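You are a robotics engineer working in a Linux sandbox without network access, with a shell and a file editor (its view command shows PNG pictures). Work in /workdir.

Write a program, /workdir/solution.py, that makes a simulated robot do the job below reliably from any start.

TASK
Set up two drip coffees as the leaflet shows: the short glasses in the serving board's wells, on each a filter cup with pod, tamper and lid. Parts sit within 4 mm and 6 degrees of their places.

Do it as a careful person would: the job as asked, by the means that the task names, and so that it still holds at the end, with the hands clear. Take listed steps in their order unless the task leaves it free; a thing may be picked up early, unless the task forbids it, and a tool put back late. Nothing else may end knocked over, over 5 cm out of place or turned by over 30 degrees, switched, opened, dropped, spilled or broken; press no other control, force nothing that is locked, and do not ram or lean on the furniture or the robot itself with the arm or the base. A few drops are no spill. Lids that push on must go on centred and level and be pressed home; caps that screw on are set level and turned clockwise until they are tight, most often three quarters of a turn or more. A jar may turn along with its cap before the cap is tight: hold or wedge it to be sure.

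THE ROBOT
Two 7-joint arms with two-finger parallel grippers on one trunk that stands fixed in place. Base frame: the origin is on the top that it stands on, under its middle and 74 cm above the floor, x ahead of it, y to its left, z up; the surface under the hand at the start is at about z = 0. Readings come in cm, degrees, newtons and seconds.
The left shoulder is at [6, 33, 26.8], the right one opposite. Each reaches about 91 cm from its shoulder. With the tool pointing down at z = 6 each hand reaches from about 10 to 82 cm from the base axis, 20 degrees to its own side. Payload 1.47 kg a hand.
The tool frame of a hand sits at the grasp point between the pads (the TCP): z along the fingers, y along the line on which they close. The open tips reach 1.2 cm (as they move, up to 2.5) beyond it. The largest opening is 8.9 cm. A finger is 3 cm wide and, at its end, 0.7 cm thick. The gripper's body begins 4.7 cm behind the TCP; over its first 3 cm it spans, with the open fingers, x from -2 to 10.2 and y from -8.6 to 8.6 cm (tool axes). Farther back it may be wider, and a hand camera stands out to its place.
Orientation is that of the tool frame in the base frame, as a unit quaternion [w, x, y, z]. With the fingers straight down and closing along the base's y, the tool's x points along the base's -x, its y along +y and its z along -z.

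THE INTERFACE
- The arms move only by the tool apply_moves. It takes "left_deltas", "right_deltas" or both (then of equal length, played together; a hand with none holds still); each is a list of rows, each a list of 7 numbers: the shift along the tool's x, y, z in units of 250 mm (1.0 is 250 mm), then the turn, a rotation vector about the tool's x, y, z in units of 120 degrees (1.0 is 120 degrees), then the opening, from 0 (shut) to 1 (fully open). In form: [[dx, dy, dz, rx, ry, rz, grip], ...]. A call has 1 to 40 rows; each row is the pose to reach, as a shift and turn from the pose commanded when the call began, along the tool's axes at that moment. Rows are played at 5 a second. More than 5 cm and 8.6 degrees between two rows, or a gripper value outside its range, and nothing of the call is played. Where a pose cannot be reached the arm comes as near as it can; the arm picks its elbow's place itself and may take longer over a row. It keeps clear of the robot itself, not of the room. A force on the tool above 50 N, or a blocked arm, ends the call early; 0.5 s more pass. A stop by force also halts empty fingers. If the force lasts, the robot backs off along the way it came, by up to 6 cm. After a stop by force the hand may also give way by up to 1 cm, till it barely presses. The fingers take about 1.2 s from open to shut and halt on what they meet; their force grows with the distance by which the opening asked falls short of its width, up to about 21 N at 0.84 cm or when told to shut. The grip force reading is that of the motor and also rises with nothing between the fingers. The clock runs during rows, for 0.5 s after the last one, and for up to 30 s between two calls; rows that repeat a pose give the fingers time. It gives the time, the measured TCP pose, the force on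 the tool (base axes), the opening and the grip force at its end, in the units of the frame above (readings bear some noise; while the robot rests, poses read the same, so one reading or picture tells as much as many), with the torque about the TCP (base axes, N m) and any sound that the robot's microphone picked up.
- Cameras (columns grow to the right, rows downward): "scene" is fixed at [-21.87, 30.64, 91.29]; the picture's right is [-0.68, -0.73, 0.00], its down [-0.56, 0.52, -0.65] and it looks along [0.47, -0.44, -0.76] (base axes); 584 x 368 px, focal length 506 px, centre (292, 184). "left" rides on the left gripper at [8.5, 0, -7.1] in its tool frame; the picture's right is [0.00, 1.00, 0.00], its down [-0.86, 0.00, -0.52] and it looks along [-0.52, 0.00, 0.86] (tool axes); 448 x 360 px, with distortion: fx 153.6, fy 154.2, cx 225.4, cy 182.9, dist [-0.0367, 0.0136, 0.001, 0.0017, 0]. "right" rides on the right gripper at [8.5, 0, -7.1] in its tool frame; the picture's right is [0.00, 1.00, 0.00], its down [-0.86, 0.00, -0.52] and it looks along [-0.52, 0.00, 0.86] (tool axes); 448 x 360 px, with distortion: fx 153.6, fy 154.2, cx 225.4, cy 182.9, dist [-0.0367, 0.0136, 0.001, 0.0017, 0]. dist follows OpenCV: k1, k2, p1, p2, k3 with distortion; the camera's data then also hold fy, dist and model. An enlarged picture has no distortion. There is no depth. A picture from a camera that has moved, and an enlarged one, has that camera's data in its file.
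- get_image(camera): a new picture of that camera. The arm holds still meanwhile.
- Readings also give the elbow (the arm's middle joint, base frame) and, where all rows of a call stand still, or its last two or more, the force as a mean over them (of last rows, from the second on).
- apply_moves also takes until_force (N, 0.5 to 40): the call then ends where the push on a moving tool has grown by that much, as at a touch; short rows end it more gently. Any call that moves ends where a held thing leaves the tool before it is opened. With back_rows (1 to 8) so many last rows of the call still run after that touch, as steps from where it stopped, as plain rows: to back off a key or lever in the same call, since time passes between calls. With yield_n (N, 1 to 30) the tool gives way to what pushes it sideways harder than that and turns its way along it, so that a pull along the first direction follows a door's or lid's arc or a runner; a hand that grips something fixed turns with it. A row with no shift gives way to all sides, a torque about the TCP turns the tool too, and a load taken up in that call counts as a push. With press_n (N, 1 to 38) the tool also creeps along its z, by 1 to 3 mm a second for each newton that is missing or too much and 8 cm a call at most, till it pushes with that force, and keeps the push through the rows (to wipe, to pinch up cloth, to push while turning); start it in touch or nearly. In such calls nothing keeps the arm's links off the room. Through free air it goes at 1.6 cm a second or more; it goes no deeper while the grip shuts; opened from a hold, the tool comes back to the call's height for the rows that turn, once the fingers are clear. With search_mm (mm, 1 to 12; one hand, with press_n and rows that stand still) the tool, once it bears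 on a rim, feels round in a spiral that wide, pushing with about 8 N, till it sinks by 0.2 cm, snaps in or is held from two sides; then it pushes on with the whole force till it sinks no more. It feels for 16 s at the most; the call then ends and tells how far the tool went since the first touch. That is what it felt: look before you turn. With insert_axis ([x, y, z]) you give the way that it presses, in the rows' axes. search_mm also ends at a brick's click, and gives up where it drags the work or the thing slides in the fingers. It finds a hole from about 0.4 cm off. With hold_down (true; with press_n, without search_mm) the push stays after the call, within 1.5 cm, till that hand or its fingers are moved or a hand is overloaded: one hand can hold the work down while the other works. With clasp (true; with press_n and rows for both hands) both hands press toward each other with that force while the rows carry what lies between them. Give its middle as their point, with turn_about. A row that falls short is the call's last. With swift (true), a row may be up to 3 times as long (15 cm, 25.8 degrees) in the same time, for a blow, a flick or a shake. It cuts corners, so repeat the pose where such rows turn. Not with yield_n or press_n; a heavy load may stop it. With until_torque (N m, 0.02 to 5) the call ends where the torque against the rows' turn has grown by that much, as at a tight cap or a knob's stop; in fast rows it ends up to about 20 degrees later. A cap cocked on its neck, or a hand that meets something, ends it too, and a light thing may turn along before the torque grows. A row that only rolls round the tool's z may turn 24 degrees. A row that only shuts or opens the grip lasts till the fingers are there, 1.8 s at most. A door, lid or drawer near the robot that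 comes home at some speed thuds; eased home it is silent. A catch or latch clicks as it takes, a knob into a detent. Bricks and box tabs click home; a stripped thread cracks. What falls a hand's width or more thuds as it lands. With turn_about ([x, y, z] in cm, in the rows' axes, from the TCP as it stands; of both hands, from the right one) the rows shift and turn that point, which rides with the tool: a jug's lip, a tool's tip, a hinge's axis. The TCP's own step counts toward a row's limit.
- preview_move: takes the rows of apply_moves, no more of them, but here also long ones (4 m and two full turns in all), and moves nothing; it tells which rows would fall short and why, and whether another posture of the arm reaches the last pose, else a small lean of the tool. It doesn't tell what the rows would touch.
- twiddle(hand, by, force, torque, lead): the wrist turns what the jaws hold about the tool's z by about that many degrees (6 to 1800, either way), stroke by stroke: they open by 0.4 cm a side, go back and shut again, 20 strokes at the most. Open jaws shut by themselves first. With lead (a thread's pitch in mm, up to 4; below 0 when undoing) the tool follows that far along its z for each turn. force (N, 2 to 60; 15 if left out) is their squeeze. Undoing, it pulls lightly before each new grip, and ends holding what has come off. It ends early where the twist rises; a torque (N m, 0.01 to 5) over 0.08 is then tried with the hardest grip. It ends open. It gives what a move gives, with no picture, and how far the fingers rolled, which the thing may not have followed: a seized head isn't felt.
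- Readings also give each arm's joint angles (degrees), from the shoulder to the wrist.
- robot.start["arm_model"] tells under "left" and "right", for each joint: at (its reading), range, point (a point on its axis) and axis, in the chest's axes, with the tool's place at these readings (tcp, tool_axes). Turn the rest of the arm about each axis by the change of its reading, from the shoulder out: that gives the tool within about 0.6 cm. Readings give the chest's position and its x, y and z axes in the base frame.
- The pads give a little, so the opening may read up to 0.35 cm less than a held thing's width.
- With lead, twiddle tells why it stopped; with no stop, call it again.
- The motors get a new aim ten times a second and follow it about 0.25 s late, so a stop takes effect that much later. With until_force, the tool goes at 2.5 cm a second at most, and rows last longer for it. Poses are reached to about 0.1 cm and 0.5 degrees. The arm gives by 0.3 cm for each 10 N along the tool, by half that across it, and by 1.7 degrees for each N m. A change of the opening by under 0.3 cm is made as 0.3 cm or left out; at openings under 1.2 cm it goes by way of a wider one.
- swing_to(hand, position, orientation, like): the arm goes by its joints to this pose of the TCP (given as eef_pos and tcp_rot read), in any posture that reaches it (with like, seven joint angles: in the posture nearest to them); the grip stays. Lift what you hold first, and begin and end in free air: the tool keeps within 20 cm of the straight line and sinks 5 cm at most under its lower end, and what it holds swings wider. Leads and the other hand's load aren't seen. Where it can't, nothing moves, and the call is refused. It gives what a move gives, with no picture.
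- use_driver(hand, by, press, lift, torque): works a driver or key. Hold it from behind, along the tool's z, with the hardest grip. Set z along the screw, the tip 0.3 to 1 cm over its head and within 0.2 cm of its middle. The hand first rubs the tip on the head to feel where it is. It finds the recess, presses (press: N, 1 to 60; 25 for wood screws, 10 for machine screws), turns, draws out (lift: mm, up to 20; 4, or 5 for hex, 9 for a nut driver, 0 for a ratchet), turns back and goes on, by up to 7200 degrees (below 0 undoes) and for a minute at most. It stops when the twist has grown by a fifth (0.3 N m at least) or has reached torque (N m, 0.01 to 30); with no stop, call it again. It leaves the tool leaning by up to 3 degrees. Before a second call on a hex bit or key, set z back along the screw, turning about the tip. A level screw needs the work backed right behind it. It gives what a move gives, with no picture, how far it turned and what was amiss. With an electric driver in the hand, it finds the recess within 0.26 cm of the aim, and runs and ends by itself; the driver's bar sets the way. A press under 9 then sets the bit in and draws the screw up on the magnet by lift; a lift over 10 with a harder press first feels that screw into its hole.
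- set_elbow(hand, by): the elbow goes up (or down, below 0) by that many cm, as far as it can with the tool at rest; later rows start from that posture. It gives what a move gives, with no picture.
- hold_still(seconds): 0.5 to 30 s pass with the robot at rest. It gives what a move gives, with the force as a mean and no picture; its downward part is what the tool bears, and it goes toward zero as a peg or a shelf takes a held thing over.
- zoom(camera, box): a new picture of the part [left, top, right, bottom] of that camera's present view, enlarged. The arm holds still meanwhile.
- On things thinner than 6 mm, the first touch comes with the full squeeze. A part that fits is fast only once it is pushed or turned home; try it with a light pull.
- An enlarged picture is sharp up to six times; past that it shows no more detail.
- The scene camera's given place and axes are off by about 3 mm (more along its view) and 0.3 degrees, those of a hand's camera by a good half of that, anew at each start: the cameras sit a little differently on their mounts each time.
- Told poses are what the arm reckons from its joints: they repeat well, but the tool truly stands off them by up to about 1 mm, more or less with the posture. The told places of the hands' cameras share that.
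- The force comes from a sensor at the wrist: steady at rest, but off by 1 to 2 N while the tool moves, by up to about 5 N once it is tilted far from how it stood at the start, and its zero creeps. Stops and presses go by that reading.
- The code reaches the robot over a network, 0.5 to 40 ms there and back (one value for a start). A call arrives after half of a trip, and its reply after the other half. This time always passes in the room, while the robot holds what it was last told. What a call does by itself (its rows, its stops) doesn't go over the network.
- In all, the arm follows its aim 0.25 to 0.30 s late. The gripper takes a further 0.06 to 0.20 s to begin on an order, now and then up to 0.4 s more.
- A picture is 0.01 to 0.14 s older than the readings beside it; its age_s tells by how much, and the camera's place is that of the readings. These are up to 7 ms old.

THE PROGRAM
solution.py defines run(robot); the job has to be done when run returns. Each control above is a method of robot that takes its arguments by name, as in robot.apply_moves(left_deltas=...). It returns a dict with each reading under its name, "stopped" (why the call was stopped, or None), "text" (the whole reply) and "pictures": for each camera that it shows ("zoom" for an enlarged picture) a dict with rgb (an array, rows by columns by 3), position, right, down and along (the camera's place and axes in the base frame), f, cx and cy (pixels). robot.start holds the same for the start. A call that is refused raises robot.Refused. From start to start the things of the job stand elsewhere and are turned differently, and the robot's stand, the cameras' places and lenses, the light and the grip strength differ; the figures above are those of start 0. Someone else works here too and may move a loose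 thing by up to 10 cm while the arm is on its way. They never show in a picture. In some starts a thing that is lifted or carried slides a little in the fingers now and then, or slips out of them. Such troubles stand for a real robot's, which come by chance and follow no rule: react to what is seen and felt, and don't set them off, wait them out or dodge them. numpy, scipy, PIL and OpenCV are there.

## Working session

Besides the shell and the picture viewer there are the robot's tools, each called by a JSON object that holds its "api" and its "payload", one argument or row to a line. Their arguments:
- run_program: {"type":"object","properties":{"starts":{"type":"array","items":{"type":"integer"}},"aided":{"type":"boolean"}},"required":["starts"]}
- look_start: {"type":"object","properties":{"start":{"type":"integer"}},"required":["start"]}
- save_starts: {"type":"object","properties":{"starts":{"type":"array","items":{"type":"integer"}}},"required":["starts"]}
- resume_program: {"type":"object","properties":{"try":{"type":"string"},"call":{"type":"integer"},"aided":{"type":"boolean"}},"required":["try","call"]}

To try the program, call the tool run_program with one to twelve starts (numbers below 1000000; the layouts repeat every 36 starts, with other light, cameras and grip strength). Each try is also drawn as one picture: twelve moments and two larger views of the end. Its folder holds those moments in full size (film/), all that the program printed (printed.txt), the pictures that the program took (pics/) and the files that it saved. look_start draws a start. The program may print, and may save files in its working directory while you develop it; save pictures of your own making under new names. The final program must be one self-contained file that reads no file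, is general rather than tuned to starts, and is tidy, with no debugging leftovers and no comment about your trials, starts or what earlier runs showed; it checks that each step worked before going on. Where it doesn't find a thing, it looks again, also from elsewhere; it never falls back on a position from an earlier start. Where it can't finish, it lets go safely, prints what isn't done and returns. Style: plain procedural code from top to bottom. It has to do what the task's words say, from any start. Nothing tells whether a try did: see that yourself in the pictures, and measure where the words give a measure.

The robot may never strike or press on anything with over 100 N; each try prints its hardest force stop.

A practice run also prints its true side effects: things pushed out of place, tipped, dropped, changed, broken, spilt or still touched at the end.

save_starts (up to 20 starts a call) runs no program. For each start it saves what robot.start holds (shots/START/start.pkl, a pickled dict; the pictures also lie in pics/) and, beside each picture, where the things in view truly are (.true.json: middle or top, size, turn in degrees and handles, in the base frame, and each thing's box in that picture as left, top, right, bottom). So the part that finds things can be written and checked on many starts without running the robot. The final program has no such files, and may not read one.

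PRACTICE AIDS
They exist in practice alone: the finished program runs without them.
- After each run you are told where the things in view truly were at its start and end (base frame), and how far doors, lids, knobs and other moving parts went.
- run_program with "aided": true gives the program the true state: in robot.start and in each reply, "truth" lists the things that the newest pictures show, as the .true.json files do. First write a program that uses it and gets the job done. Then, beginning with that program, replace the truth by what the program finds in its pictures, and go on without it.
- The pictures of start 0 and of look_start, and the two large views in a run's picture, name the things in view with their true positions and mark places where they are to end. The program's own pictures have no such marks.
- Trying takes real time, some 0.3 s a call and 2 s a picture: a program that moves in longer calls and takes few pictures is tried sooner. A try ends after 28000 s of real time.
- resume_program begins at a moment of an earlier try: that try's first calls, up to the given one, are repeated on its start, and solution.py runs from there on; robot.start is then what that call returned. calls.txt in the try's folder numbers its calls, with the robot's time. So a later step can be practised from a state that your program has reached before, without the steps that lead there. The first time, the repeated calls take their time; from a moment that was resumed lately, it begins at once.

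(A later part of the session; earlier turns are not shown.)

```bash
cd /workdir && cat dev/p5_survey.py
```

```text
# ---------------------------------------------------------------- finding the things


def look_around(robot):
    """Raises both hands and turns their cameras round to map the room; False if the leaflet does not show."""
    pictures = []
    for height, rolls in ((34, (40, -70)), (42, (-150, -20, 90))):
        for hand in HANDS:
            rise(robot, hand, max(height, tool_pose(hand)[0][2]))
            pictures.append(take(robot, hand))
            q = posture(hand)
            for roll in np.sign(robot.start[hand + "_joint angles"][6]) * np.array(rolls):
                swing(robot, hand, np.array([*q[:6], roll]))
                pictures.append(take(robot, hand))
            ARMS[hand]["rest"] = posture(hand)
        map_room(pictures)
        if WORLD["leaflet"]:
            WORLD["board"] = board_in(pictures)
            dbg('room', WORLD['leaflet'], WORLD['wall'], WORLD['board'])
            for hand in HANDS:
                park(robot, hand)
            return True
    return False


def board_in(pictures):
    return fit_outline(pictures, "brown", board_outline, table_poses(np.arange(0.0, 180, 10)))


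def forget(part):
    WORLD["loose"] = [p for p in WORLD["loose"] if p is not part]


def record(found):
    """Enters sightings in the list of loose parts; of two kinds seen in one place the better match stays."""
    for part in found:
        clash = [p for p in WORLD["loose"]
                 if apart(p["at"], part["at"]) < PARTS[p["kind"]]["radius"] + PARTS[part["kind"]]["radius"] - 1]
        rivals = [p for p in clash if p["kind"] != part["kind"] and p["score"] >= part["score"]]
        if on_table([part["at"]], -2)[0] and not rivals:
            for p in clash:
                forget(p)
                if p["axis"] is UP and apart(p["at"], part["at"]) < 1.5:
                    part["score"] = max(part["score"], p["score"])
            WORLD["loose"].append(part)


def loose(kind):
    """The loose parts of a kind, the surest first."""
    return sorted((p for p in WORLD["loose"] if p["kind"] == kind), key=lambda p: -p["score"])


def lacking(kind):
    """The stacks that are still without their part of this kind."""
    return [stack for stack in WORLD["stacks"] if kind not in stack["parts"]]


def table_spots():
    """Spots all over the table, as far as the arms reach and the leaflet leaves room."""
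    spots = TABLE_GRID[24:115:4, 40:161:4].reshape(-1, 3)
    reach = np.min([apart(spots, ARMS[hand]["point"][0]) for hand in HANDS], 0)
    back, side, _ = in_frame(WORLD["leaflet"], spots)
    return spots[on_table(spots, 2) & (reach < 92) & ((back < -1) | (np.abs(side) > LEAFLET_HALF_WIDTH + 1))]


def views_of(spots, used):
    """As few high poses as will show these spots, away from those used before: (hand, posture, TCP, spots shown)."""
    views = []
    for hand in HANDS:
        for tcp, axes, q, cost in zip(*high_poses(hand, (18.0, 28.0, 38.0, 48.0, 58.0, 64.0), 33, -12)):
            if np.isfinite(cost) and all(apart(tcp, before) > 9 for before in used):
                camera = camera_at(hand, tcp, axes)
                u, v, seen = project(camera, spots)
                steep = lean_of(unit(camera["position"] - spots)) < 42
                central = (np.abs(u - camera["cx"]) < 150) & (v > 22) & (v < 185)
                views.append((hand, q, tcp, cost, seen & steep & central))
    todo, chosen = np.ones(len(spots), bool), []
    while views:
        *view, _, shown = max(views, key=lambda view: (view[4] & todo).sum() / (1 + 0.1 * view[3]))
        if not (shown & todo).any():
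            break
        chosen.append((*view, spots[shown & todo]))
        todo &= ~shown
    return chosen


def find_board(robot):
    """Looks down on the table, first round the board's last place, until the board shows; False if it never does."""
    before, spots = WORLD["board"], table_spots()
    for area in [spots[apart(spots, before["at"]) < 6], spots] if before else [spots]:
        for hand, q, _, _ in views_of(area, []):
            board = travel(robot, hand, q) and board_in([take(robot, hand)])
            dbg('BOARD', board)
            if board:
                if before and abs(wrap(board["yaw"] - before["yaw"])) > 90:
                    board["yaw"] += 180
                WORLD["board"] = board
                return True
    return False


def missing(kinds, least_score=0.0):
    return [kind for kind in kinds if sum(p["score"] > least_score for p in loose(kind)) < len(lacking(kind))]


def survey(robot, spots, used, kinds):
    """Looks down on these spots until the parts of these kinds have been seen well; returns the pictures."""
    pictures = []
    for hand, q, tcp, shown in views_of(spots, used) if missing(kinds, DOUBTFUL) else []:
        if not missing(kinds, DOUBTFUL):
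            break
        used.append(tcp)
        if not travel(robot, hand, q):
            continue
        u, v, _ = project(camera_at(hand, *tool_pose(hand)), shown)
        for left in (45, 150, 255):
            for top in (0, 85):
                if ((np.abs(u - left - 75) < 62) & (np.abs(v - top - 60) < 50)).any():
                    pictures.append(take(robot, hand, [left, top, left + 150, top + 120]))
                    record(sightings(pictures[-1]))
    dbg('survey', [(p['kind'], p['at'][:2].round(1).tolist(), round(p['score'], 2)) for p in WORLD['loose']])
    return pictures


def look_closer(robot, spot):
    """Close pictures of a spot from up to three sides, by the hand that gets round it best."""
    axes = tool_axes(*(a.ravel() for a in np.meshgrid(np.arange(0.0, 360, 15), (0, 20, -40, 45))))
    tcp, pictures = spot - 22 * axes[:, :, 2], []
    hand, q, cost = max(((hand, *rate(hand, [tcp], axes, FULL_OPENING)) for hand in HANDS),
                        key=lambda poses: np.isfinite(poses[2]).sum())
    eyes = tcp + axes @ CAMERA_AT
    cost += apart(eyes, spot) / 10
    while len(pictures) < 3 and np.isfinite(cost.min()):
        best = cost.argmin()
        if travel(robot, hand, q[best]):
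            pictures.append(take_of(robot, hand, spot, 24))
        cost[apart(eyes, eyes[best]) < 12] = np.inf
    return pictures


def find_fallen(robot, pictures, kind):
    """Takes a closer look at the oddest spots in these pictures, until one turns out to be a part of this kind."""
    doubtful = [part for part in loose(kind) if part["score"] <= DOUBTFUL]
    WORLD["loose"] = [part for other in STEPS for part in loose(other)[:len(lacking(other))]
                      if other != kind or part["score"] > DOUBTFUL]
    spots = TABLE_GRID.reshape(-1, 3) + UP * 2
    odd = oddness([strangeness(picture) for picture in pictures], spots) / (1 + apart(spots, WORLD["lost"]) / 50)
    for _ in range(4):
        spot = spots[odd.argmax()]
        dbg('ODD', spot, float(odd.max()))
        odd[apart(spots, spot) < 7] = 0
        close = [strangeness(picture) for picture in look_closer(robot, spot)]
        found = close and fallen(close, kind, spot)
        if found:
            break
    WORLD["loose"] += [found] if found else doubtful


def search(robot, kinds):
    """Looks for missing parts: round where one was lost, then all over the table, and last for one that lies fallen."""
    spots, used, known = table_spots(), [], list(WORLD["loose"])
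    near = spots if WORLD["lost"] is None else spots[apart(spots, WORLD["lost"]) < 15]
    pictures = [picture for area in (near, near, spots) for picture in survey(robot, area, used, kinds)]
    if WORLD["lost"] is not None and pictures and missing(kinds, DOUBTFUL):
        for part in known:
            forget(part)
        SPY.keep(pictures, kinds[0])
        find_fallen(robot, pictures, kinds[0])
```

```bash
cd /workdir && cat dev/p6_handle.py
```

```text
# ---------------------------------------------------------------- taking a part and setting it down

YAWS = np.arange(0.0, 360, 7.5)
TILTS = (0, -12, 12, -24, 24, -35, -46, 46, -55, -65, -75, 65, -86, 86, -104, 104, -125, 125)
STANDING_TILTS = (-80, 50)  # held with a tilt beyond these, a part cannot be stood on the table
ASIDE = 8.3  # how far a held part stands off its goal for the camera to see that goal
RELAY_COST = 20.0  # what it counts against a way that the part has to be set down and taken anew


def planned_grip(kind, tilt):
    """An upright part's base and axis in the tool frame, when it is taken with the fingers leaning by tilt."""
    part, axis = PARTS[kind], UP @ tool_axes(0.0, tilt)
    bite = part["bite"] if abs(tilt) < 70 else min(part["bite"], 0.9)
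    pinch, gape = part["pinch"], part["gape"]
    if not STANDING_TILTS[0] < tilt < STANDING_TILTS[1]:
        pinch, gape = min(pinch, 4.4), min(gape, 7.3)
    height = max(pinch, part["floor"] - bite * axis[2] + 1.5 * abs(axis[0]))
    base = UP * (tip_reach(part["width"]) - bite) - height * axis
    return dict(kind=kind, base=base, axis=axis, width=part["width"], gape=gape)


def all_grips(kind):
    """The ways to hold a part, the plainest first; a tall one that lies on its side can also be held by its ends."""
    grips, length = [planned_grip(kind, tilt) for tilt in TILTS], PARTS[kind]["height"]
    for axis in heading(np.array([90.0, -90.0])) if kind in LYING else []:
        base = UP * (tip_reach(length) + 0.6) - axis * length / 2
        grips.append(dict(kind=kind, base=base, axis=axis, width=length, gape=min(length + 1.8, FULL_OPENING)))
    return grips


def tilt_of(grip):
    return np.copysign(lean_of(-grip["axis"]), -grip["axis"][0])


def can_stand(grip):
    return STANDING_TILTS[0] < tilt_of(grip) < STANDING_TILTS[1]


def turn_onto(axis, goal):
    """The smallest turn that takes one unit vector to another."""
    k = np.cross(np.eye(3), np.cross(axis, goal))
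    return np.eye(3) + k + k @ k / (1 + axis @ goal)


def tips_below(axes, opening):
    """How far the lowest corner of the finger tips lies below the TCP."""
    return np.abs(axes[..., 2, :]) @ [1.5, opening / 2 + 0.7, tip_reach(opening)]


def approach(hand, grip, base, skip, aside=0.0, axis=UP):
    """The best way down to where the gripped part has this base and axis: its cost, first posture and lift.

    A way down to a stack begins aside of it, and is made with the part in the hand.
    """
    part, axes = PARTS[grip["kind"]], turn_onto(UP, axis) @ tool_axes(YAWS) @ turn_onto(grip["axis"], -UP)
    low = base - axes @ grip["base"]
    from_above = (axes[:, 2, 2] < -0.2) & (np.abs(axes[:, 2, 1]) < (0.15 if can_stand(grip) else 0.4))
    usable = from_above & (low[:, 2] > tips_below(axes, grip["width"]) + 0.1 + np.abs(axes[:, 2, 1]))
    if apart(base, ARMS[hand]["point"][0]) > 95 or not usable.any():
        return np.inf, None, 0.0
    axes, low = axes[usable], low[usable]
    lift = max(tallest() + 1.5 - base[2], part["entry"] + 3.5 if aside else 6.0)
    end = part["entry"] if aside and part["into"] == "cup" else 0
    path = [low + UP * lift + heading(YAWS[usable]) * aside, low + UP * lift, low + UP * end]
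    q, cost = rate(hand, path[not aside:], axes, grip["gape"], grip if aside else None, skip)
    cost += 20 * np.abs(axes[:, 2, 1]) + 4 * shunned(hand, q, 25) + 12 * shunned(hand, q, 5)
    return cost.min() + abs(tilt_of(grip)) / 12, q[cost.argmin()], lift


def seat_of(stack, kind):
    return wells()[stack is WORLD["stacks"][1]] + UP * PARTS[kind]["seat"]


def way_in(hand, grip):
    """The best stack for a gripped part, with the way to it: cost, first posture, lift and stack."""
    kind, ways = grip["kind"], [(np.inf, None, 0.0, None)]
    if abs(tilt_of(grip)) <= PARTS[kind]["tilt"]:
        ways += [(*approach(hand, grip, seat_of(stack, kind), stack, ASIDE), stack) for stack in lacking(kind)]
    return min(ways, key=lambda way: way[0])


def best_taker(kind):
    """The hand and grip that are best for setting in a part of this kind, after the cost of doing so."""
    takers = [(hand, planned_grip(kind, tilt)) for hand in HANDS for tilt in TILTS[:3]]
    return min(((way_in(*taker)[0], *taker) for taker in takers), key=lambda way: way[0])


def choose(kind):
    """Which part to take next and how: the hand, the part, the grip and the posture over it; None with no way."""
    best, choice, by_relay = np.inf, None, best_taker(kind)[0] + RELAY_COST
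    for grip in all_grips(kind):
        if best < 3 + abs(tilt_of(grip)) / 6:
            break
        for hand in HANDS:
            ways = [(*approach(hand, grip, part["at"], part, axis=part["axis"]), part)
                    for part in loose(kind)[:len(lacking(kind))]]
            cost, q, _, part = min(ways, key=lambda way: way[0])
            if cost < best:
                cost += min(way_in(hand, grip)[0], by_relay) + (0 if can_stand(grip) else 2 * RELAY_COST)
            if cost < best:
                best, choice = cost, (hand, part, grip, q)
    dbg('choose', kind, best, *((choice[0], choice[1]['at'], int(round(tilt_of(choice[2]))), choice[3].round()) if choice else ()))
    return choice


def inspect(robot, hand, kind, base, axis=UP, shift=0.4, tilt=4.0, squash=np.eye(3)):
    """Takes a close picture of a thing and measures it: its base and axis, or None if it is not there."""
    radius, height = np.max(RINGS[kind], 0)
    picture = take_of(robot, hand, base + axis * height / 2, 2 * radius + height / 2 + 2 + 3 * shift)
    found, direction, match = measure(picture, kind, base, axis, shift, tilt, squash)
    SPY.mark(kind, base, axis, found, direction, match)
    return (found, direction) if match > 0.3 else None


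def check_grip(robot, hand):
    """Measures how the part sits in the fingers now; False if it is gone."""
    if not gripping(robot, hand):
        return False
    grip, (tcp, axes) = ARMS[hand]["load"], tool_pose(hand)
    if not can_stand(grip):  # it is only to be laid down again, which goes by feel
        return True
    kind, base, axis = grip["kind"], tcp + axes @ grip["base"], axes @ grip["axis"]
    narrowed = max(1 - READINGS[hand + "_opening"] / SOFT_POD_WIDTH, 0) if kind == "pod" else 0
    squash = np.eye(3) - narrowed * np.outer(axes[:, 1], axes[:, 1])
    seen = (inspect(robot, hand, kind, base, axis, 0.35, 3.5, squash)
            or inspect(robot, hand, kind, base, axis, 0.9, 14.0, squash))
    if not seen:
        return False
    grip["base"] = (seen[0] - tcp) @ axes
    if PARTS[kind]["height"] * np.linalg.norm(seen[1] - axis) > 0.3:
        grip["axis"] = unit(seen[1] @ axes * [1, 0, 1])
    dbg('   grip', grip['base'], 'tilt', float(tilt_of(grip)))
    return True


def let_go(robot, hand, opening, height):
    ARMS[hand]["load"] = None
    move(robot, hand, opening=opening)
    rise(robot, hand, height)


def room_at(hand, tcp, axes, opening, skip):
    """Whether the empty hand at this nearby pose keeps clear of all but the part or stack to skip."""
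    return clearance(hand, solve(hand, posture(hand), tcp, axes[None])[0], opening, None, skip, False)[0] > 0.1


def grasp(robot, hand, grip, base, axes, top):
    """From above a part, goes down round it and closes; with no hold, goes up to the height top and returns False."""
    if not move(robot, hand, base - axes @ grip["base"], axes, step=0.4, feel=5):
        ARMS[hand]["load"] = dict(grip)
        move(robot, hand)
        if gripping(robot, hand):
            return True
    let_go(robot, hand, ARMS[hand]["opening"], top)
    return False


def pick(robot, hand, part, grip, q):
    """Goes to a loose part, makes sure that it is there and at rest, and lifts it."""
    kind, gape = part["kind"], grip["gape"]
    if ARMS[hand]["opening"] != gape:
        move(robot, hand, opening=gape)
    if not travel(robot, hand, q):
        return False
    WORLD["lost"], (tcp, axes) = part["at"], tool_pose(hand)
    if part["axis"] is UP:
        forget(part)
        record(sightings(take_of(robot, hand, bulk(part)[0], 19)))
        part = next((p for p in loose(kind) if apart(p["at"], part["at"]) < 1.5), None)
    if not part or not room_at(hand, part["at"] - axes @ grip["base"], axes, gape, part):
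        return False
    hover = tallest() + 1 + tips_below(axes, gape)
    move(robot, hand, (part["at"] - axes @ grip["base"]) * [1, 1, 0] + UP * hover, axes, step=1.5)
    forget(part)
    seen = inspect(robot, hand, kind, part["at"], part["axis"], tilt=2.0)
    if not seen or apart(seen[0], part["at"]) > 0.8:
        rise(robot, hand, tcp[2])
        return False
    if not grasp(robot, hand, grip, seen[0] * [1, 1, 0] + part["at"] * UP, axes, tcp[2]):
        return False
    rise(robot, hand, tcp[2])
    for surplus in loose(kind)[len(lacking(kind)) - 1:]:
        forget(surplus)
    return True


def held_over(hand, base, axis=UP):
    """The tool pose that gives the held part this base and axis."""
    grip, axes = ARMS[hand]["load"], tool_pose(hand)[1]
    axes = turn_onto(axes @ grip["axis"], axis) @ axes
    return base - axes @ grip["base"], axes


def lower(robot, hand, base, beyond, axis=UP):
    """Lowers the held part to a place and beyond, until it bears; returns how far short of the place it stopped."""
    tcp, axes = held_over(hand, base, axis)
    move(robot, hand, tcp - UP * beyond, axes, step=0.1, feel=2.5)
    dbg('   lowered, short by', float(tool_pose(hand)[0][2] - tcp[2]), 'off', (tool_pose(hand)[0] - tcp)[:2])
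    return tool_pose(hand)[0][2] - tcp[2]


def insert(robot, hand, seat):
    """Lowers the held part into its seat, trying to each side where it hangs on the rim; False if it stays out."""
    kind = ARMS[hand]["load"]["kind"]
    rim = seat + UP * PARTS[kind]["entry"]
    for aside in [np.zeros(3), *0.15 * heading(np.array([0.0, 180, 90, 270]))]:
        move(robot, hand, *held_over(hand, rim + aside + UP * 0.8), step=1.5)
        if not check_grip(robot, hand):
            break
        move(robot, hand, *held_over(hand, rim + aside + UP * 0.8))
        if kind == "pod":  # the fingers do not fit into the cup beside it, so it is let go just inside the rim
            short = lower(robot, hand, rim + aside - UP * 0.3, 0.0)
        else:
            short = lower(robot, hand, seat + aside, 0.4)
        if short < (0.27 if kind in ("cup", "pod", "lid") else 0.5):
            return True
        rise(robot, hand, held_over(hand, rim)[0][2] + 0.8)
    return False


def look_into_stack(robot, hand, kind, seat, view):
    """From the viewing pose, measures a part that has been set in: its base and axis, or None if it is not there."""
    move(robot, hand, *view)
    return inspect(robot, hand, kind, seat) or inspect(robot, hand, kind, seat + UP * 0.5, shift=0.8, tilt=12.0)


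def centre(robot, hand, stack, grip, axes, view, seen, goal, leeway):
    """Shifts a part within its seat until it is seen to be level and near the goal; returns how it was last seen."""
    kind, top = grip["kind"], view[0][2]
    part = PARTS[kind]
    for slack in (0.0, 0.03, 0.06, 0.09):
        if not seen or max(apart(seen[0], goal) - leeway, lean_of(seen[1]) - 4) < slack:
            break
        base = seen[0] + (seen[1] - UP) * part["pinch"]
        low = base - axes @ grip["base"]
        if not room_at(hand, low, axes, part["release"], stack):
            break
        dbg('NUDGE', kind, (seen[0] - goal)[:2], 'leeway', float(leeway), 'lean', float(lean_of(seen[1])))
        move(robot, hand, low * [1, 1, 0] + UP * top, axes, part["release"])
        if grasp(robot, hand, grip, base, axes, top):
            rise(robot, hand, tool_pose(hand)[0][2] + 0.3)
            if check_grip(robot, hand):
                move(robot, hand, *held_over(hand, goal * [1, 1, 0] + UP * (max(base[2], goal[2]) + 0.3)))
                lower(robot, hand, goal, 0.4)
            let_go(robot, hand, part["release"], top)
        seen = look_into_stack(robot, hand, kind, goal, view)
    return seen


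def set_in(robot, hand, stack, q, lift):
    """Sets the held part in its stack and sees to it that it sits right; False if it has not gone in."""
    kind = ARMS[hand]["load"]["kind"]
    part, seat = PARTS[kind], seat_of(stack, kind)
    under = seat * [1, 1, 0] + UP * (BOARD_TOP if kind == "glass" else PARTS[part["into"]]["seat"])
    if not (travel(robot, hand, q) and gripping(robot, hand)):
        return False
    holder = (inspect(robot, hand, part["into"], under, tilt=1.0)
              or inspect(robot, hand, part["into"], under, shift=(1, 1, 0.3), tilt=1.0))
    if not holder:
        ARMS[hand]["shunned"].append(q)
        find_board(robot)
        return False
    view, seat = tool_pose(hand), seat + holder[0] - under - stack["offset"]
    goal = seat + stack["offset"] / 2  # midway between the well's axis and that of the holder
    move(robot, hand, *held_over(hand, goal + UP * lift))
    top = tool_pose(hand)[0][2]
    if not insert(robot, hand, goal) and gripping(robot, hand):
        rise(robot, hand, top)
        return False
    grip, axes = ARMS[hand]["load"], tool_pose(hand)[1]
    let_go(robot, hand, part["release"], top)
    seen = look_into_stack(robot, hand, kind, goal, view)
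    if kind != "pod":
        seen = centre(robot, hand, stack, grip, axes, view, seen, goal, 0.16)
    if not seen:
        return False
    offset = (seen[0] - seat) * [1, 1, 0]
    if kind in ("glass", "cup"):
        stack["offset"] = offset
    if kind == "pod":  # it lies out of the fingers' reach, so the cup is shifted to bring both near the well's axis
        span, cup_grip = offset - stack["offset"], planned_grip("cup", tilt_of(grip))
        cup_grip["base"][1] = grip["base"][1]
        cup_goal, leeway = holder[0] - stack["offset"] - span / 2, 0.26 - min(np.linalg.norm(span), 0.34) / 2
        cup = centre(robot, hand, stack, cup_grip, axes, view, holder, cup_goal, leeway)
        if cup:
            stack["offset"] = (cup[0] - seat) * [1, 1, 0]
            offset = stack["offset"] + span
    dbg('PLACED', kind, 'rel', offset - stack['offset'], 'abs', offset[:2], 'lean', float(lean_of(seen[1])))
    off, lean = np.linalg.norm(offset), lean_of(seen[1])
    if off > 0.4 or lean > 6:
        print(f"Not done well: a {kind} sits {off:.1f} cm off its place and leans by {lean:.0f} degrees.")
    stack["parts"].append(kind)
    return True


def set_down(robot, hand, onward=True):
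    """Sets the held part on a free spot of the table; with onward, on one from which a hand can take it to a stack.

    A part that cannot be stood up from this grip is laid there, where it is easier to get at.
    """
    grip, tcp = ARMS[hand]["load"], tool_pose(hand)[0]
    kind, spots, stands = grip["kind"], table_spots(), can_stand(grip)
    _, taker, next_grip = best_taker(kind)
    free = room_gap(spots + UP, grip) - PARTS[kind]["radius"]
    awkward = apart(spots, tcp) / 8 + 3 * np.maximum(9 - free, 0)
    for h, radius in [(hand, 46 + abs(tilt_of(grip)) / 2 * stands)] + [(taker, 46)] * onward:
        awkward += np.maximum(np.abs(apart(spots, ARMS[h]["point"][0]) - radius) - 9, 0)
    usable = np.flatnonzero((free > 2.5) & on_table(spots, 8) & (apart(spots, np.zeros(3)) > 18))
    ways = []
    for spot in spots[usable[np.argsort(awkward[usable])[:30]]]:
        lying = [*spot[:2], LYING.get(kind, 0), bearing(spot - ARMS[hand]["point"][0]) + 50]
        (base,), (axis,) = ([spot], [UP]) if stands else settled(kind, np.array([lying]))
        cost, q, _ = approach(hand, grip, base, grip, axis=axis)
        ways.append((cost + (approach(taker, next_grip, spot, grip)[0] if onward and cost < 20 else 0), q, base, axis))
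        if ways[-1][0] < 2.5 + abs(tilt_of(grip)) / 12:
            break
    for cost, q, base, axis in sorted(ways, key=lambda way: way[0])[:3]:
        if np.isfinite(cost) and gripping(robot, hand) and travel(robot, hand, q):
            top = tool_pose(hand)[0][2]
            dbg('RELAY', base, axis, cost)
            move(robot, hand, *held_over(hand, base + UP * 1.5, axis), step=1.5)
            check_grip(robot, hand)
            lower(robot, hand, base, 0.9, axis)
            let_go(robot, hand, grip["gape"], top)
            record([dict(kind=kind, at=base, axis=axis, score=1.5 if stands else DOUBTFUL)])
            return True
    return False


def empty_hand(robot, hand):
    """Frees a hand whose part is gone or can go nowhere: whatever it still holds is put on the table."""
    if gripping(robot, hand) and set_down(robot, hand, onward=False):
        return
    WORLD["lost"] = tool_pose(hand)[0]
    dbg('LOST', WORLD['lost'], gripping(robot, hand))
    SPY.dump(robot, hand)
    if gripping(robot, hand):
        lower(robot, hand, WORLD["lost"] * [1, 1, 0], 0.9)
    let_go(robot, hand, ARMS[hand]["opening"], WORLD["lost"][2])


def deliver(robot, hand):
    """Takes the held part to a stack, or else to a spot on the way there; the hand is empty afterward."""
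    kind = ARMS[hand]["load"]["kind"]
    for _ in range(5):
        if not check_grip(robot, hand):
            break
        cost, q, lift, stack = way_in(hand, ARMS[hand]["load"])
        direct = cost < RELAY_COST or cost < best_taker(kind)[0] + RELAY_COST
        if set_in(robot, hand, stack, q, lift) if direct else set_down(robot, hand):
            return
    empty_hand(robot, hand)


# ---------------------------------------------------------------- the job


def do_step(robot, kind):
    """Gives both stacks their part of this kind; False if that fails."""
    for _ in range(12):
        choice = not missing([kind]) and choose(kind)
        if not choice:
            search(robot, [kind])
            choice = loose(kind) and choose(kind)
        if not choice:
            break
        hand, _, _, q = choice
        if pick(robot, *choice):
            deliver(robot, hand)
        else:
            ARMS[hand]["shunned"].append(q)
        if not lacking(kind):
            return True
    return False


def make_coffees(robot):
    if not look_around(robot) or not (WORLD["board"] or find_board(robot)):
        print("The leaflet or the board was not found.")
        return
    search(robot, STEPS)
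    for kind in STEPS:
        if not do_step(robot, kind):
            break
    for hand in HANDS:
        park(robot, hand)


def run(robot):
    note(robot.start)
    load_arms(robot.start)
    WORLD.update(table=None, wall=None, leaflet=None, board=None, lost=None, loose=[],
                 stacks=[dict(parts=[], offset=np.zeros(3)) for _ in range(2)])
    try:
        make_coffees(robot)
    except robot.Refused as refusal:
        print(f"The robot refused a call: {refusal}")
        for hand in HANDS:
            if ARMS[hand]["load"]:
                empty_hand(robot, hand)
    undone = [f"{len(lacking(kind))} x {kind}" for kind in STEPS if lacking(kind)]
    print("Not set in: " + ", ".join(undone) if undone else "All parts of both coffees are set in.")
    SPY.judge(robot)
```

```bash
cd /workdir && cat dev/wrap.py dev/drop.py build.sh tmp/ev2.sh tmp/final.py tmp/off.py tmp/fin.py; ls runs | tail -30
```

```text
# ================= DEV ONLY =================
import json as _json, time as _time, traceback as _tb
_log = open('dev.log', 'w')
_pics = []
def dbg(*a):
    _log.write(f"[{READINGS.get('clock',0):6.1f}] " + ' '.join(np.array2string(x, precision=2, suppress_small=True) if isinstance(x, np.ndarray) else (f'{x:.2f}' if isinstance(x, float) else str(x)) for x in a) + '\n'); _log.flush()
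_KIND={'short glass':'glass','filter cup':'cup','coffee pod':'pod','coffee tamper':'tamper','filter lid':'lid'}
def terr(kind, at, axis=UP):
    c = []
    for t in SPY.truth or []:
        if _KIND.get(t['name']) == kind:
            c.append((at + axis * PARTS[kind]['height'] / 2 - t['centre'], t['tilt']))
        if kind == 'well' and t['name'] == 'serving board':
            c += [(at - np.array(t['centre']) - UP * 1.2 - s * WELL_OFFSET * heading(t['yaw']), 0) for s in (-1, 1)]
    if not c: return None
    d, tilt = min(c, key=lambda x: np.linalg.norm(x[0]))
    return f"{d.round(2).tolist()}t{tilt}"
class _Spy:
    def dump(s, robot, hand):
        if not s.truth: return
        robot.hold_still(seconds=1.5)
        for cam in ('scene', hand):
            t = robot.get_image(camera=cam).get('truth') or []
            dbg('   TRUTH', cam, [(_KIND[x['name']], x['centre'], x['tilt']) for x in t if x['name'] in _KIND and (x['tilt'] > 2 or np.linalg.norm(np.array(x['centre'][:2]) - WORLD['lost'][:2]) < 14)])
    def judge(s, robot):
        if not s.truth: return
        T = {}
        for cam in ('scene', 'left', 'right'):
            for x in robot.get_image(camera=cam).get('truth') or []: T[x['name'], tuple(x['centre'])] = x
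        dbg('END', [(_KIND.get(x['name'], x['name'][-5:]), x['centre'], x['tilt']) for x in T.values() if x['tilt'] > 1])
    def keep(s, pictures, kind):
        import pickle
        W = dict(WORLD, loose=[dict(p, up=p['axis'] is UP) for p in WORLD['loose']])
        pickle.dump(dict(WORLD=W, kind=kind, first=s.pic - len(pictures) + 1, last=s.pic, feet={h: ARMS[h]['point'] for h in HANDS}), open(f'keep{s.pic:03d}.pkl', 'wb'))
    def mark(s, kind, base, axis, found, direction, match):
        import sys
        dbg('  see', kind, sys._getframe(2).f_code.co_name, 'pic', s.pic, 'moved', found - base, 'lean', float(lean_of(direction)), 'match', float(match), 'err', terr(kind, found, direction))
        _pics[-1]['fit'] = dict(kind=kind, base=base.tolist(), axis=axis.tolist(), found=found.tolist(), direction=direction.tolist(), match=float(match))
    def __init__(s, r): s.r = r; s.start = r.start; s.Refused = r.Refused; s.n = 0; s.pic = 0; s.truth = r.start.get('truth')
    def __getattr__(s, name):
        def call(**k):
            s.n += 1
            try: out = getattr(s.r, name)(**k)
            except s.r.Refused as e:
                dbg('REFUSED', s.n, name, str(k)[:200], e); raise
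            if name == 'zoom':
                s.pic += 1
                import sys
                f = sys._getframe(1); names = []
                while f and len(names) < 5: names.append(f.f_code.co_name); f = f.f_back
                h = k['camera']
                _pics.append(dict(n=s.pic, call=s.n, hand=h, by=names, truth=out.get('truth'), tcp=READINGS[h+'_eef_pos'], rot=READINGS[h+'_tcp_rot'], opening=READINGS[h+'_opening'], load=(ARMS[h]['load'] or {}).get('kind')))
                if out.get('truth'): s.truth = out['truth']
            elif name in ('apply_moves', 'swing_to'):
                h = k.get('hand') or ('left' if 'left_deltas' in k else 'right')
                _log.write(f"    #{s.n} {name[:5]} {h[0]} {out[h+'_eef_pos']} q{[round(x) for x in out[h+'_joint angles']]} F{out[h+'_force']} op{out[h+'_opening']} {out[h+'_finger_force']}N {(out['stopped'] or '')[:90]} {' '.join(f'{a}={b}' for a,b in out.items() if 'sound' in a or 'heard' in a or 'short' in a)}\n"); _log.flush()
            return out
        return call
_run = run
def run(robot):
    global SPY
    SPY = _Spy(robot); t = _time.time()
    try: _run(SPY)
    except Exception: dbg('EXC', _tb.format_exc()); print(_tb.format_exc()[-600:])
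    finally:
        dbg('real time', _time.time() - t, 'cpu', _time.process_time())
        import pickle; pickle.dump({k: WORLD.get(k) for k in ('wall', 'table', 'leaflet', 'board')}, open('world.pkl', 'wb'))
        _json.dump(_pics, open('pics.json', 'w'))

# ---- dev harness: lets a part fall on purpose, to try the recovery
_pick = pick
_rng = np.random.default_rng()
_todo = list(DROPS)
def pick(robot, hand, part, grip, q):
    ok = _pick(robot, hand, part, grip, q)
    kind = part['kind']
    if ok and kind in _todo and part['axis'] is UP:
        _todo.remove(kind)
        tcp, axes = tool_pose(hand)
        ang = _rng.uniform(*DROP_TILT[kind]) * _rng.choice([-1, 1])
        for ang in (ang, -ang, ang, -ang, ang / 2, -ang / 2, 0):
            a2 = Rotation.from_euler('z', _rng.uniform(-60, 60), degrees=True).as_matrix() @ axes @ Rotation.from_euler('y', ang, degrees=True).as_matrix()
            to = tcp + heading(_rng.uniform(0, 360)) * _rng.uniform(0, DROP_SHIFT) + UP * _rng.uniform(0, 3)
            if kind not in LYING or _rng.random() < 0.4: to = tcp + unit((WORLD['board']['at'] - tcp) * [1, 1, 0] + _rng.normal(size=3) * [5, 5, 0]) * _rng.uniform(3, 10) + UP * _rng.uniform(2, 7)
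            qq, good = solve(hand, posture(hand), to, a2[None])
            if good[0] and clearance(hand, qq, ARMS[hand]['opening'], ARMS[hand]['load'], None, False)[0] > 0.5: break
        else: to, a2 = tcp + UP * 3, axes
        move(robot, hand, to, a2)
        load, ARMS[hand]['load'] = ARMS[hand]['load'], None
        move(robot, hand, opening=PARTS[kind]['gape'])
        dbg('DROP', kind, float(ang), to)
        move(robot, hand, tcp, axes)
        ARMS[hand]['load'] = load
    return ok
if 'UPTO' in globals():
    _do_step = do_step
    def do_step(robot, kind):
        return _do_step(robot, kind) and kind != UPTO
#!/bin/bash
cd /workdir; cat dev/p[0-9]_*.py dev/wrap.py > solution.py
if [ -n "$1" ]; then echo "$1" >> solution.py; cat dev/drop.py >> solution.py; fi
python3 -m py_compile solution.py
for d in "$@"; do echo "=== $d"; grep -v "^    #\|survey\|TRUTH [lr]\|room\|real time\|^  \|^Value\|^$" $d/dev.log | sed 's/ \+/ /g; s/\[ /[/g' | cut -c1-${W:-170}; done
import glob,re
s=''.join(open(f).read() for f in sorted(glob.glob('/workdir/dev/p[0-9]_*.py')))
s=''.join(l for l in s.splitlines(True) if not re.match(r'\s*(dbg\(|SPY\.)',l))
open('/workdir/tmp/final_solution.py','w').write(s)
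compile(s,'final','exec')
for i,l in enumerate(s.splitlines(),1):
    if len(l)>120: print(i,len(l),l)
print(len(s.splitlines()),'lines')
import json,glob,numpy as np,cv2,pickle,os,sys
from PIL import Image
for f in sorted(glob.glob('/workdir/dev/p[0-9]_*.py')): exec(open(f).read())
def dbg(*a): pass
KIND={'short glass':'glass','filter cup':'cup','coffee pod':'pod','coffee tamper':'tamper','filter lid':'lid'}
def loadpic(base):
    p=json.load(open(base+'.json')); 
    for k in ('position','right','down','along'): p[k]=np.array(p[k])
    p['rgb']=np.array(Image.open(base+'.png').convert('RGB')); return p
class Fake:
    def __init__(s,p): s.p=p
    def zoom(s,**k): return {'pictures':{'zoom':s.p}}
def run_pics(run,by=None):
    L=json.load(open(f'{run}/pics.json'))
    for h in HANDS: ARMS.setdefault(h,{})['lens']=loadpic(f'{run}/pics/000_{h}')
    files=sorted(glob.glob(f'{run}/pics/*_zoom.png'),key=lambda f:int(os.path.basename(f).split('_')[0]))
    for x,f in zip(L,files):
        if by and not set(by)&set(x['by']): continue
        base=f[:-4]; x['call']=os.path.basename(base)[:-5]
        x['file']=base+'.png'
        yield x,take(Fake(loadpic(base)),x['hand'])
def tparts(truth):
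    return [(KIND[t['name']],np.array([*t['centre'][:2],t['foot_top_z'][0]]),t) for t in truth or [] if t['name'] in KIND]
def draw(p,rings,base,axis,col=(255,0,0),im=None):
    im=p['rgb'].copy() if im is None else im
    for r,z in rings:
        u,v,s=project(p,circle(base,axis,r,z,48)[0])
        for a,b in zip(u[s],v[s]): im[int(b+.5),int(a+.5)]=col; im[min(int(b+.5)+1,im.shape[0]-1),int(a+.5)]=col; im[int(b+.5),min(int(a+.5)+1,im.shape[1]-1)]=col
    return im
def grid(ims,cols,out,scale=1):
    h=max(i.shape[0] for i in ims); w=max(i.shape[1] for i in ims); rows=-(-len(ims)//cols)
    W=np.zeros((h*rows,w*cols,3),np.uint8)
    for k,i in enumerate(ims): W[k//cols*h:k//cols*h+i.shape[0],k%cols*w:k%cols*w+i.shape[1]]=i
    if scale!=1: W=cv2.resize(W,None,fx=scale,fy=scale,interpolation=cv2.INTER_AREA)
    Image.fromarray(W).save(out)
import json,sys,numpy as np,collections
np.set_printoptions(precision=2,suppress=True,linewidth=200)
K={'short glass':'glass','filter cup':'cup','coffee pod':'pod','coffee tamper':'tamper','filter lid':'lid'}
Z=dict(glass=5.1,cup=11.3,pod=10.0,tamper=12.3,lid=15.1)
S=collections.defaultdict(list)
for d in sys.argv[1:]:
    P=json.load(open(d+'/pics.json')); last={}; board=None
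    for p in P:
        for t in p['truth'] or []:
            if t['name']=='serving board': board=t
        if not board: continue
        h=np.array([np.cos(np.radians(board['yaw'])),np.sin(np.radians(board['yaw']))])
        for t in p['truth'] or []:
            k=K.get(t['name'])
            for s in (-1,1):
                o=np.array(t['centre'][:2])-board['centre'][:2]-s*6.2*h
                if k and np.linalg.norm(o)<1.2 and abs(t['centre'][2]-Z[k])<0.7: last[k,s]=(o,t['tilt'],t['centre'][2]-Z[k])
    for (k,s),(o,tilt,dz) in last.items():
        par={'glass':None,'cup':'glass'}.get(k,'cup'); rel=o-(last[par,s][0] if par else 0)
        S[k].append((np.linalg.norm(o),np.linalg.norm(rel),tilt,dz))
        if np.linalg.norm(o)>0.3 or np.linalg.norm(rel)>0.3 or tilt>3: print(d,k,s,'abs',o,'rel',rel,'tilt',tilt,'dz %.1f'%dz)
for k,v in S.items():
    v=np.array(v); print(k,len(v),'abs pct50/90/max',np.percentile(v[:,0],[50,90,100]),'rel',np.percentile(v[:,1],[50,90,100]),'tilt',v[:,2].max(),'dz',v[:,3].min().round(2),v[:,3].max().round(2))
022_start76
022_start77
022_start78
022_start79
022_start80
022_start81
023_start76
023_start82
023_start83
023_start84
023_start85
023_start86
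023_start87
023_start88
023_start89
023_start90
023_start91
023_start92
024_start36
024_start37
024_start39
024_start40
024_start41
024_start42
024_start43
024_start45
024_start46
024_start47
024_start48
024_start49
```

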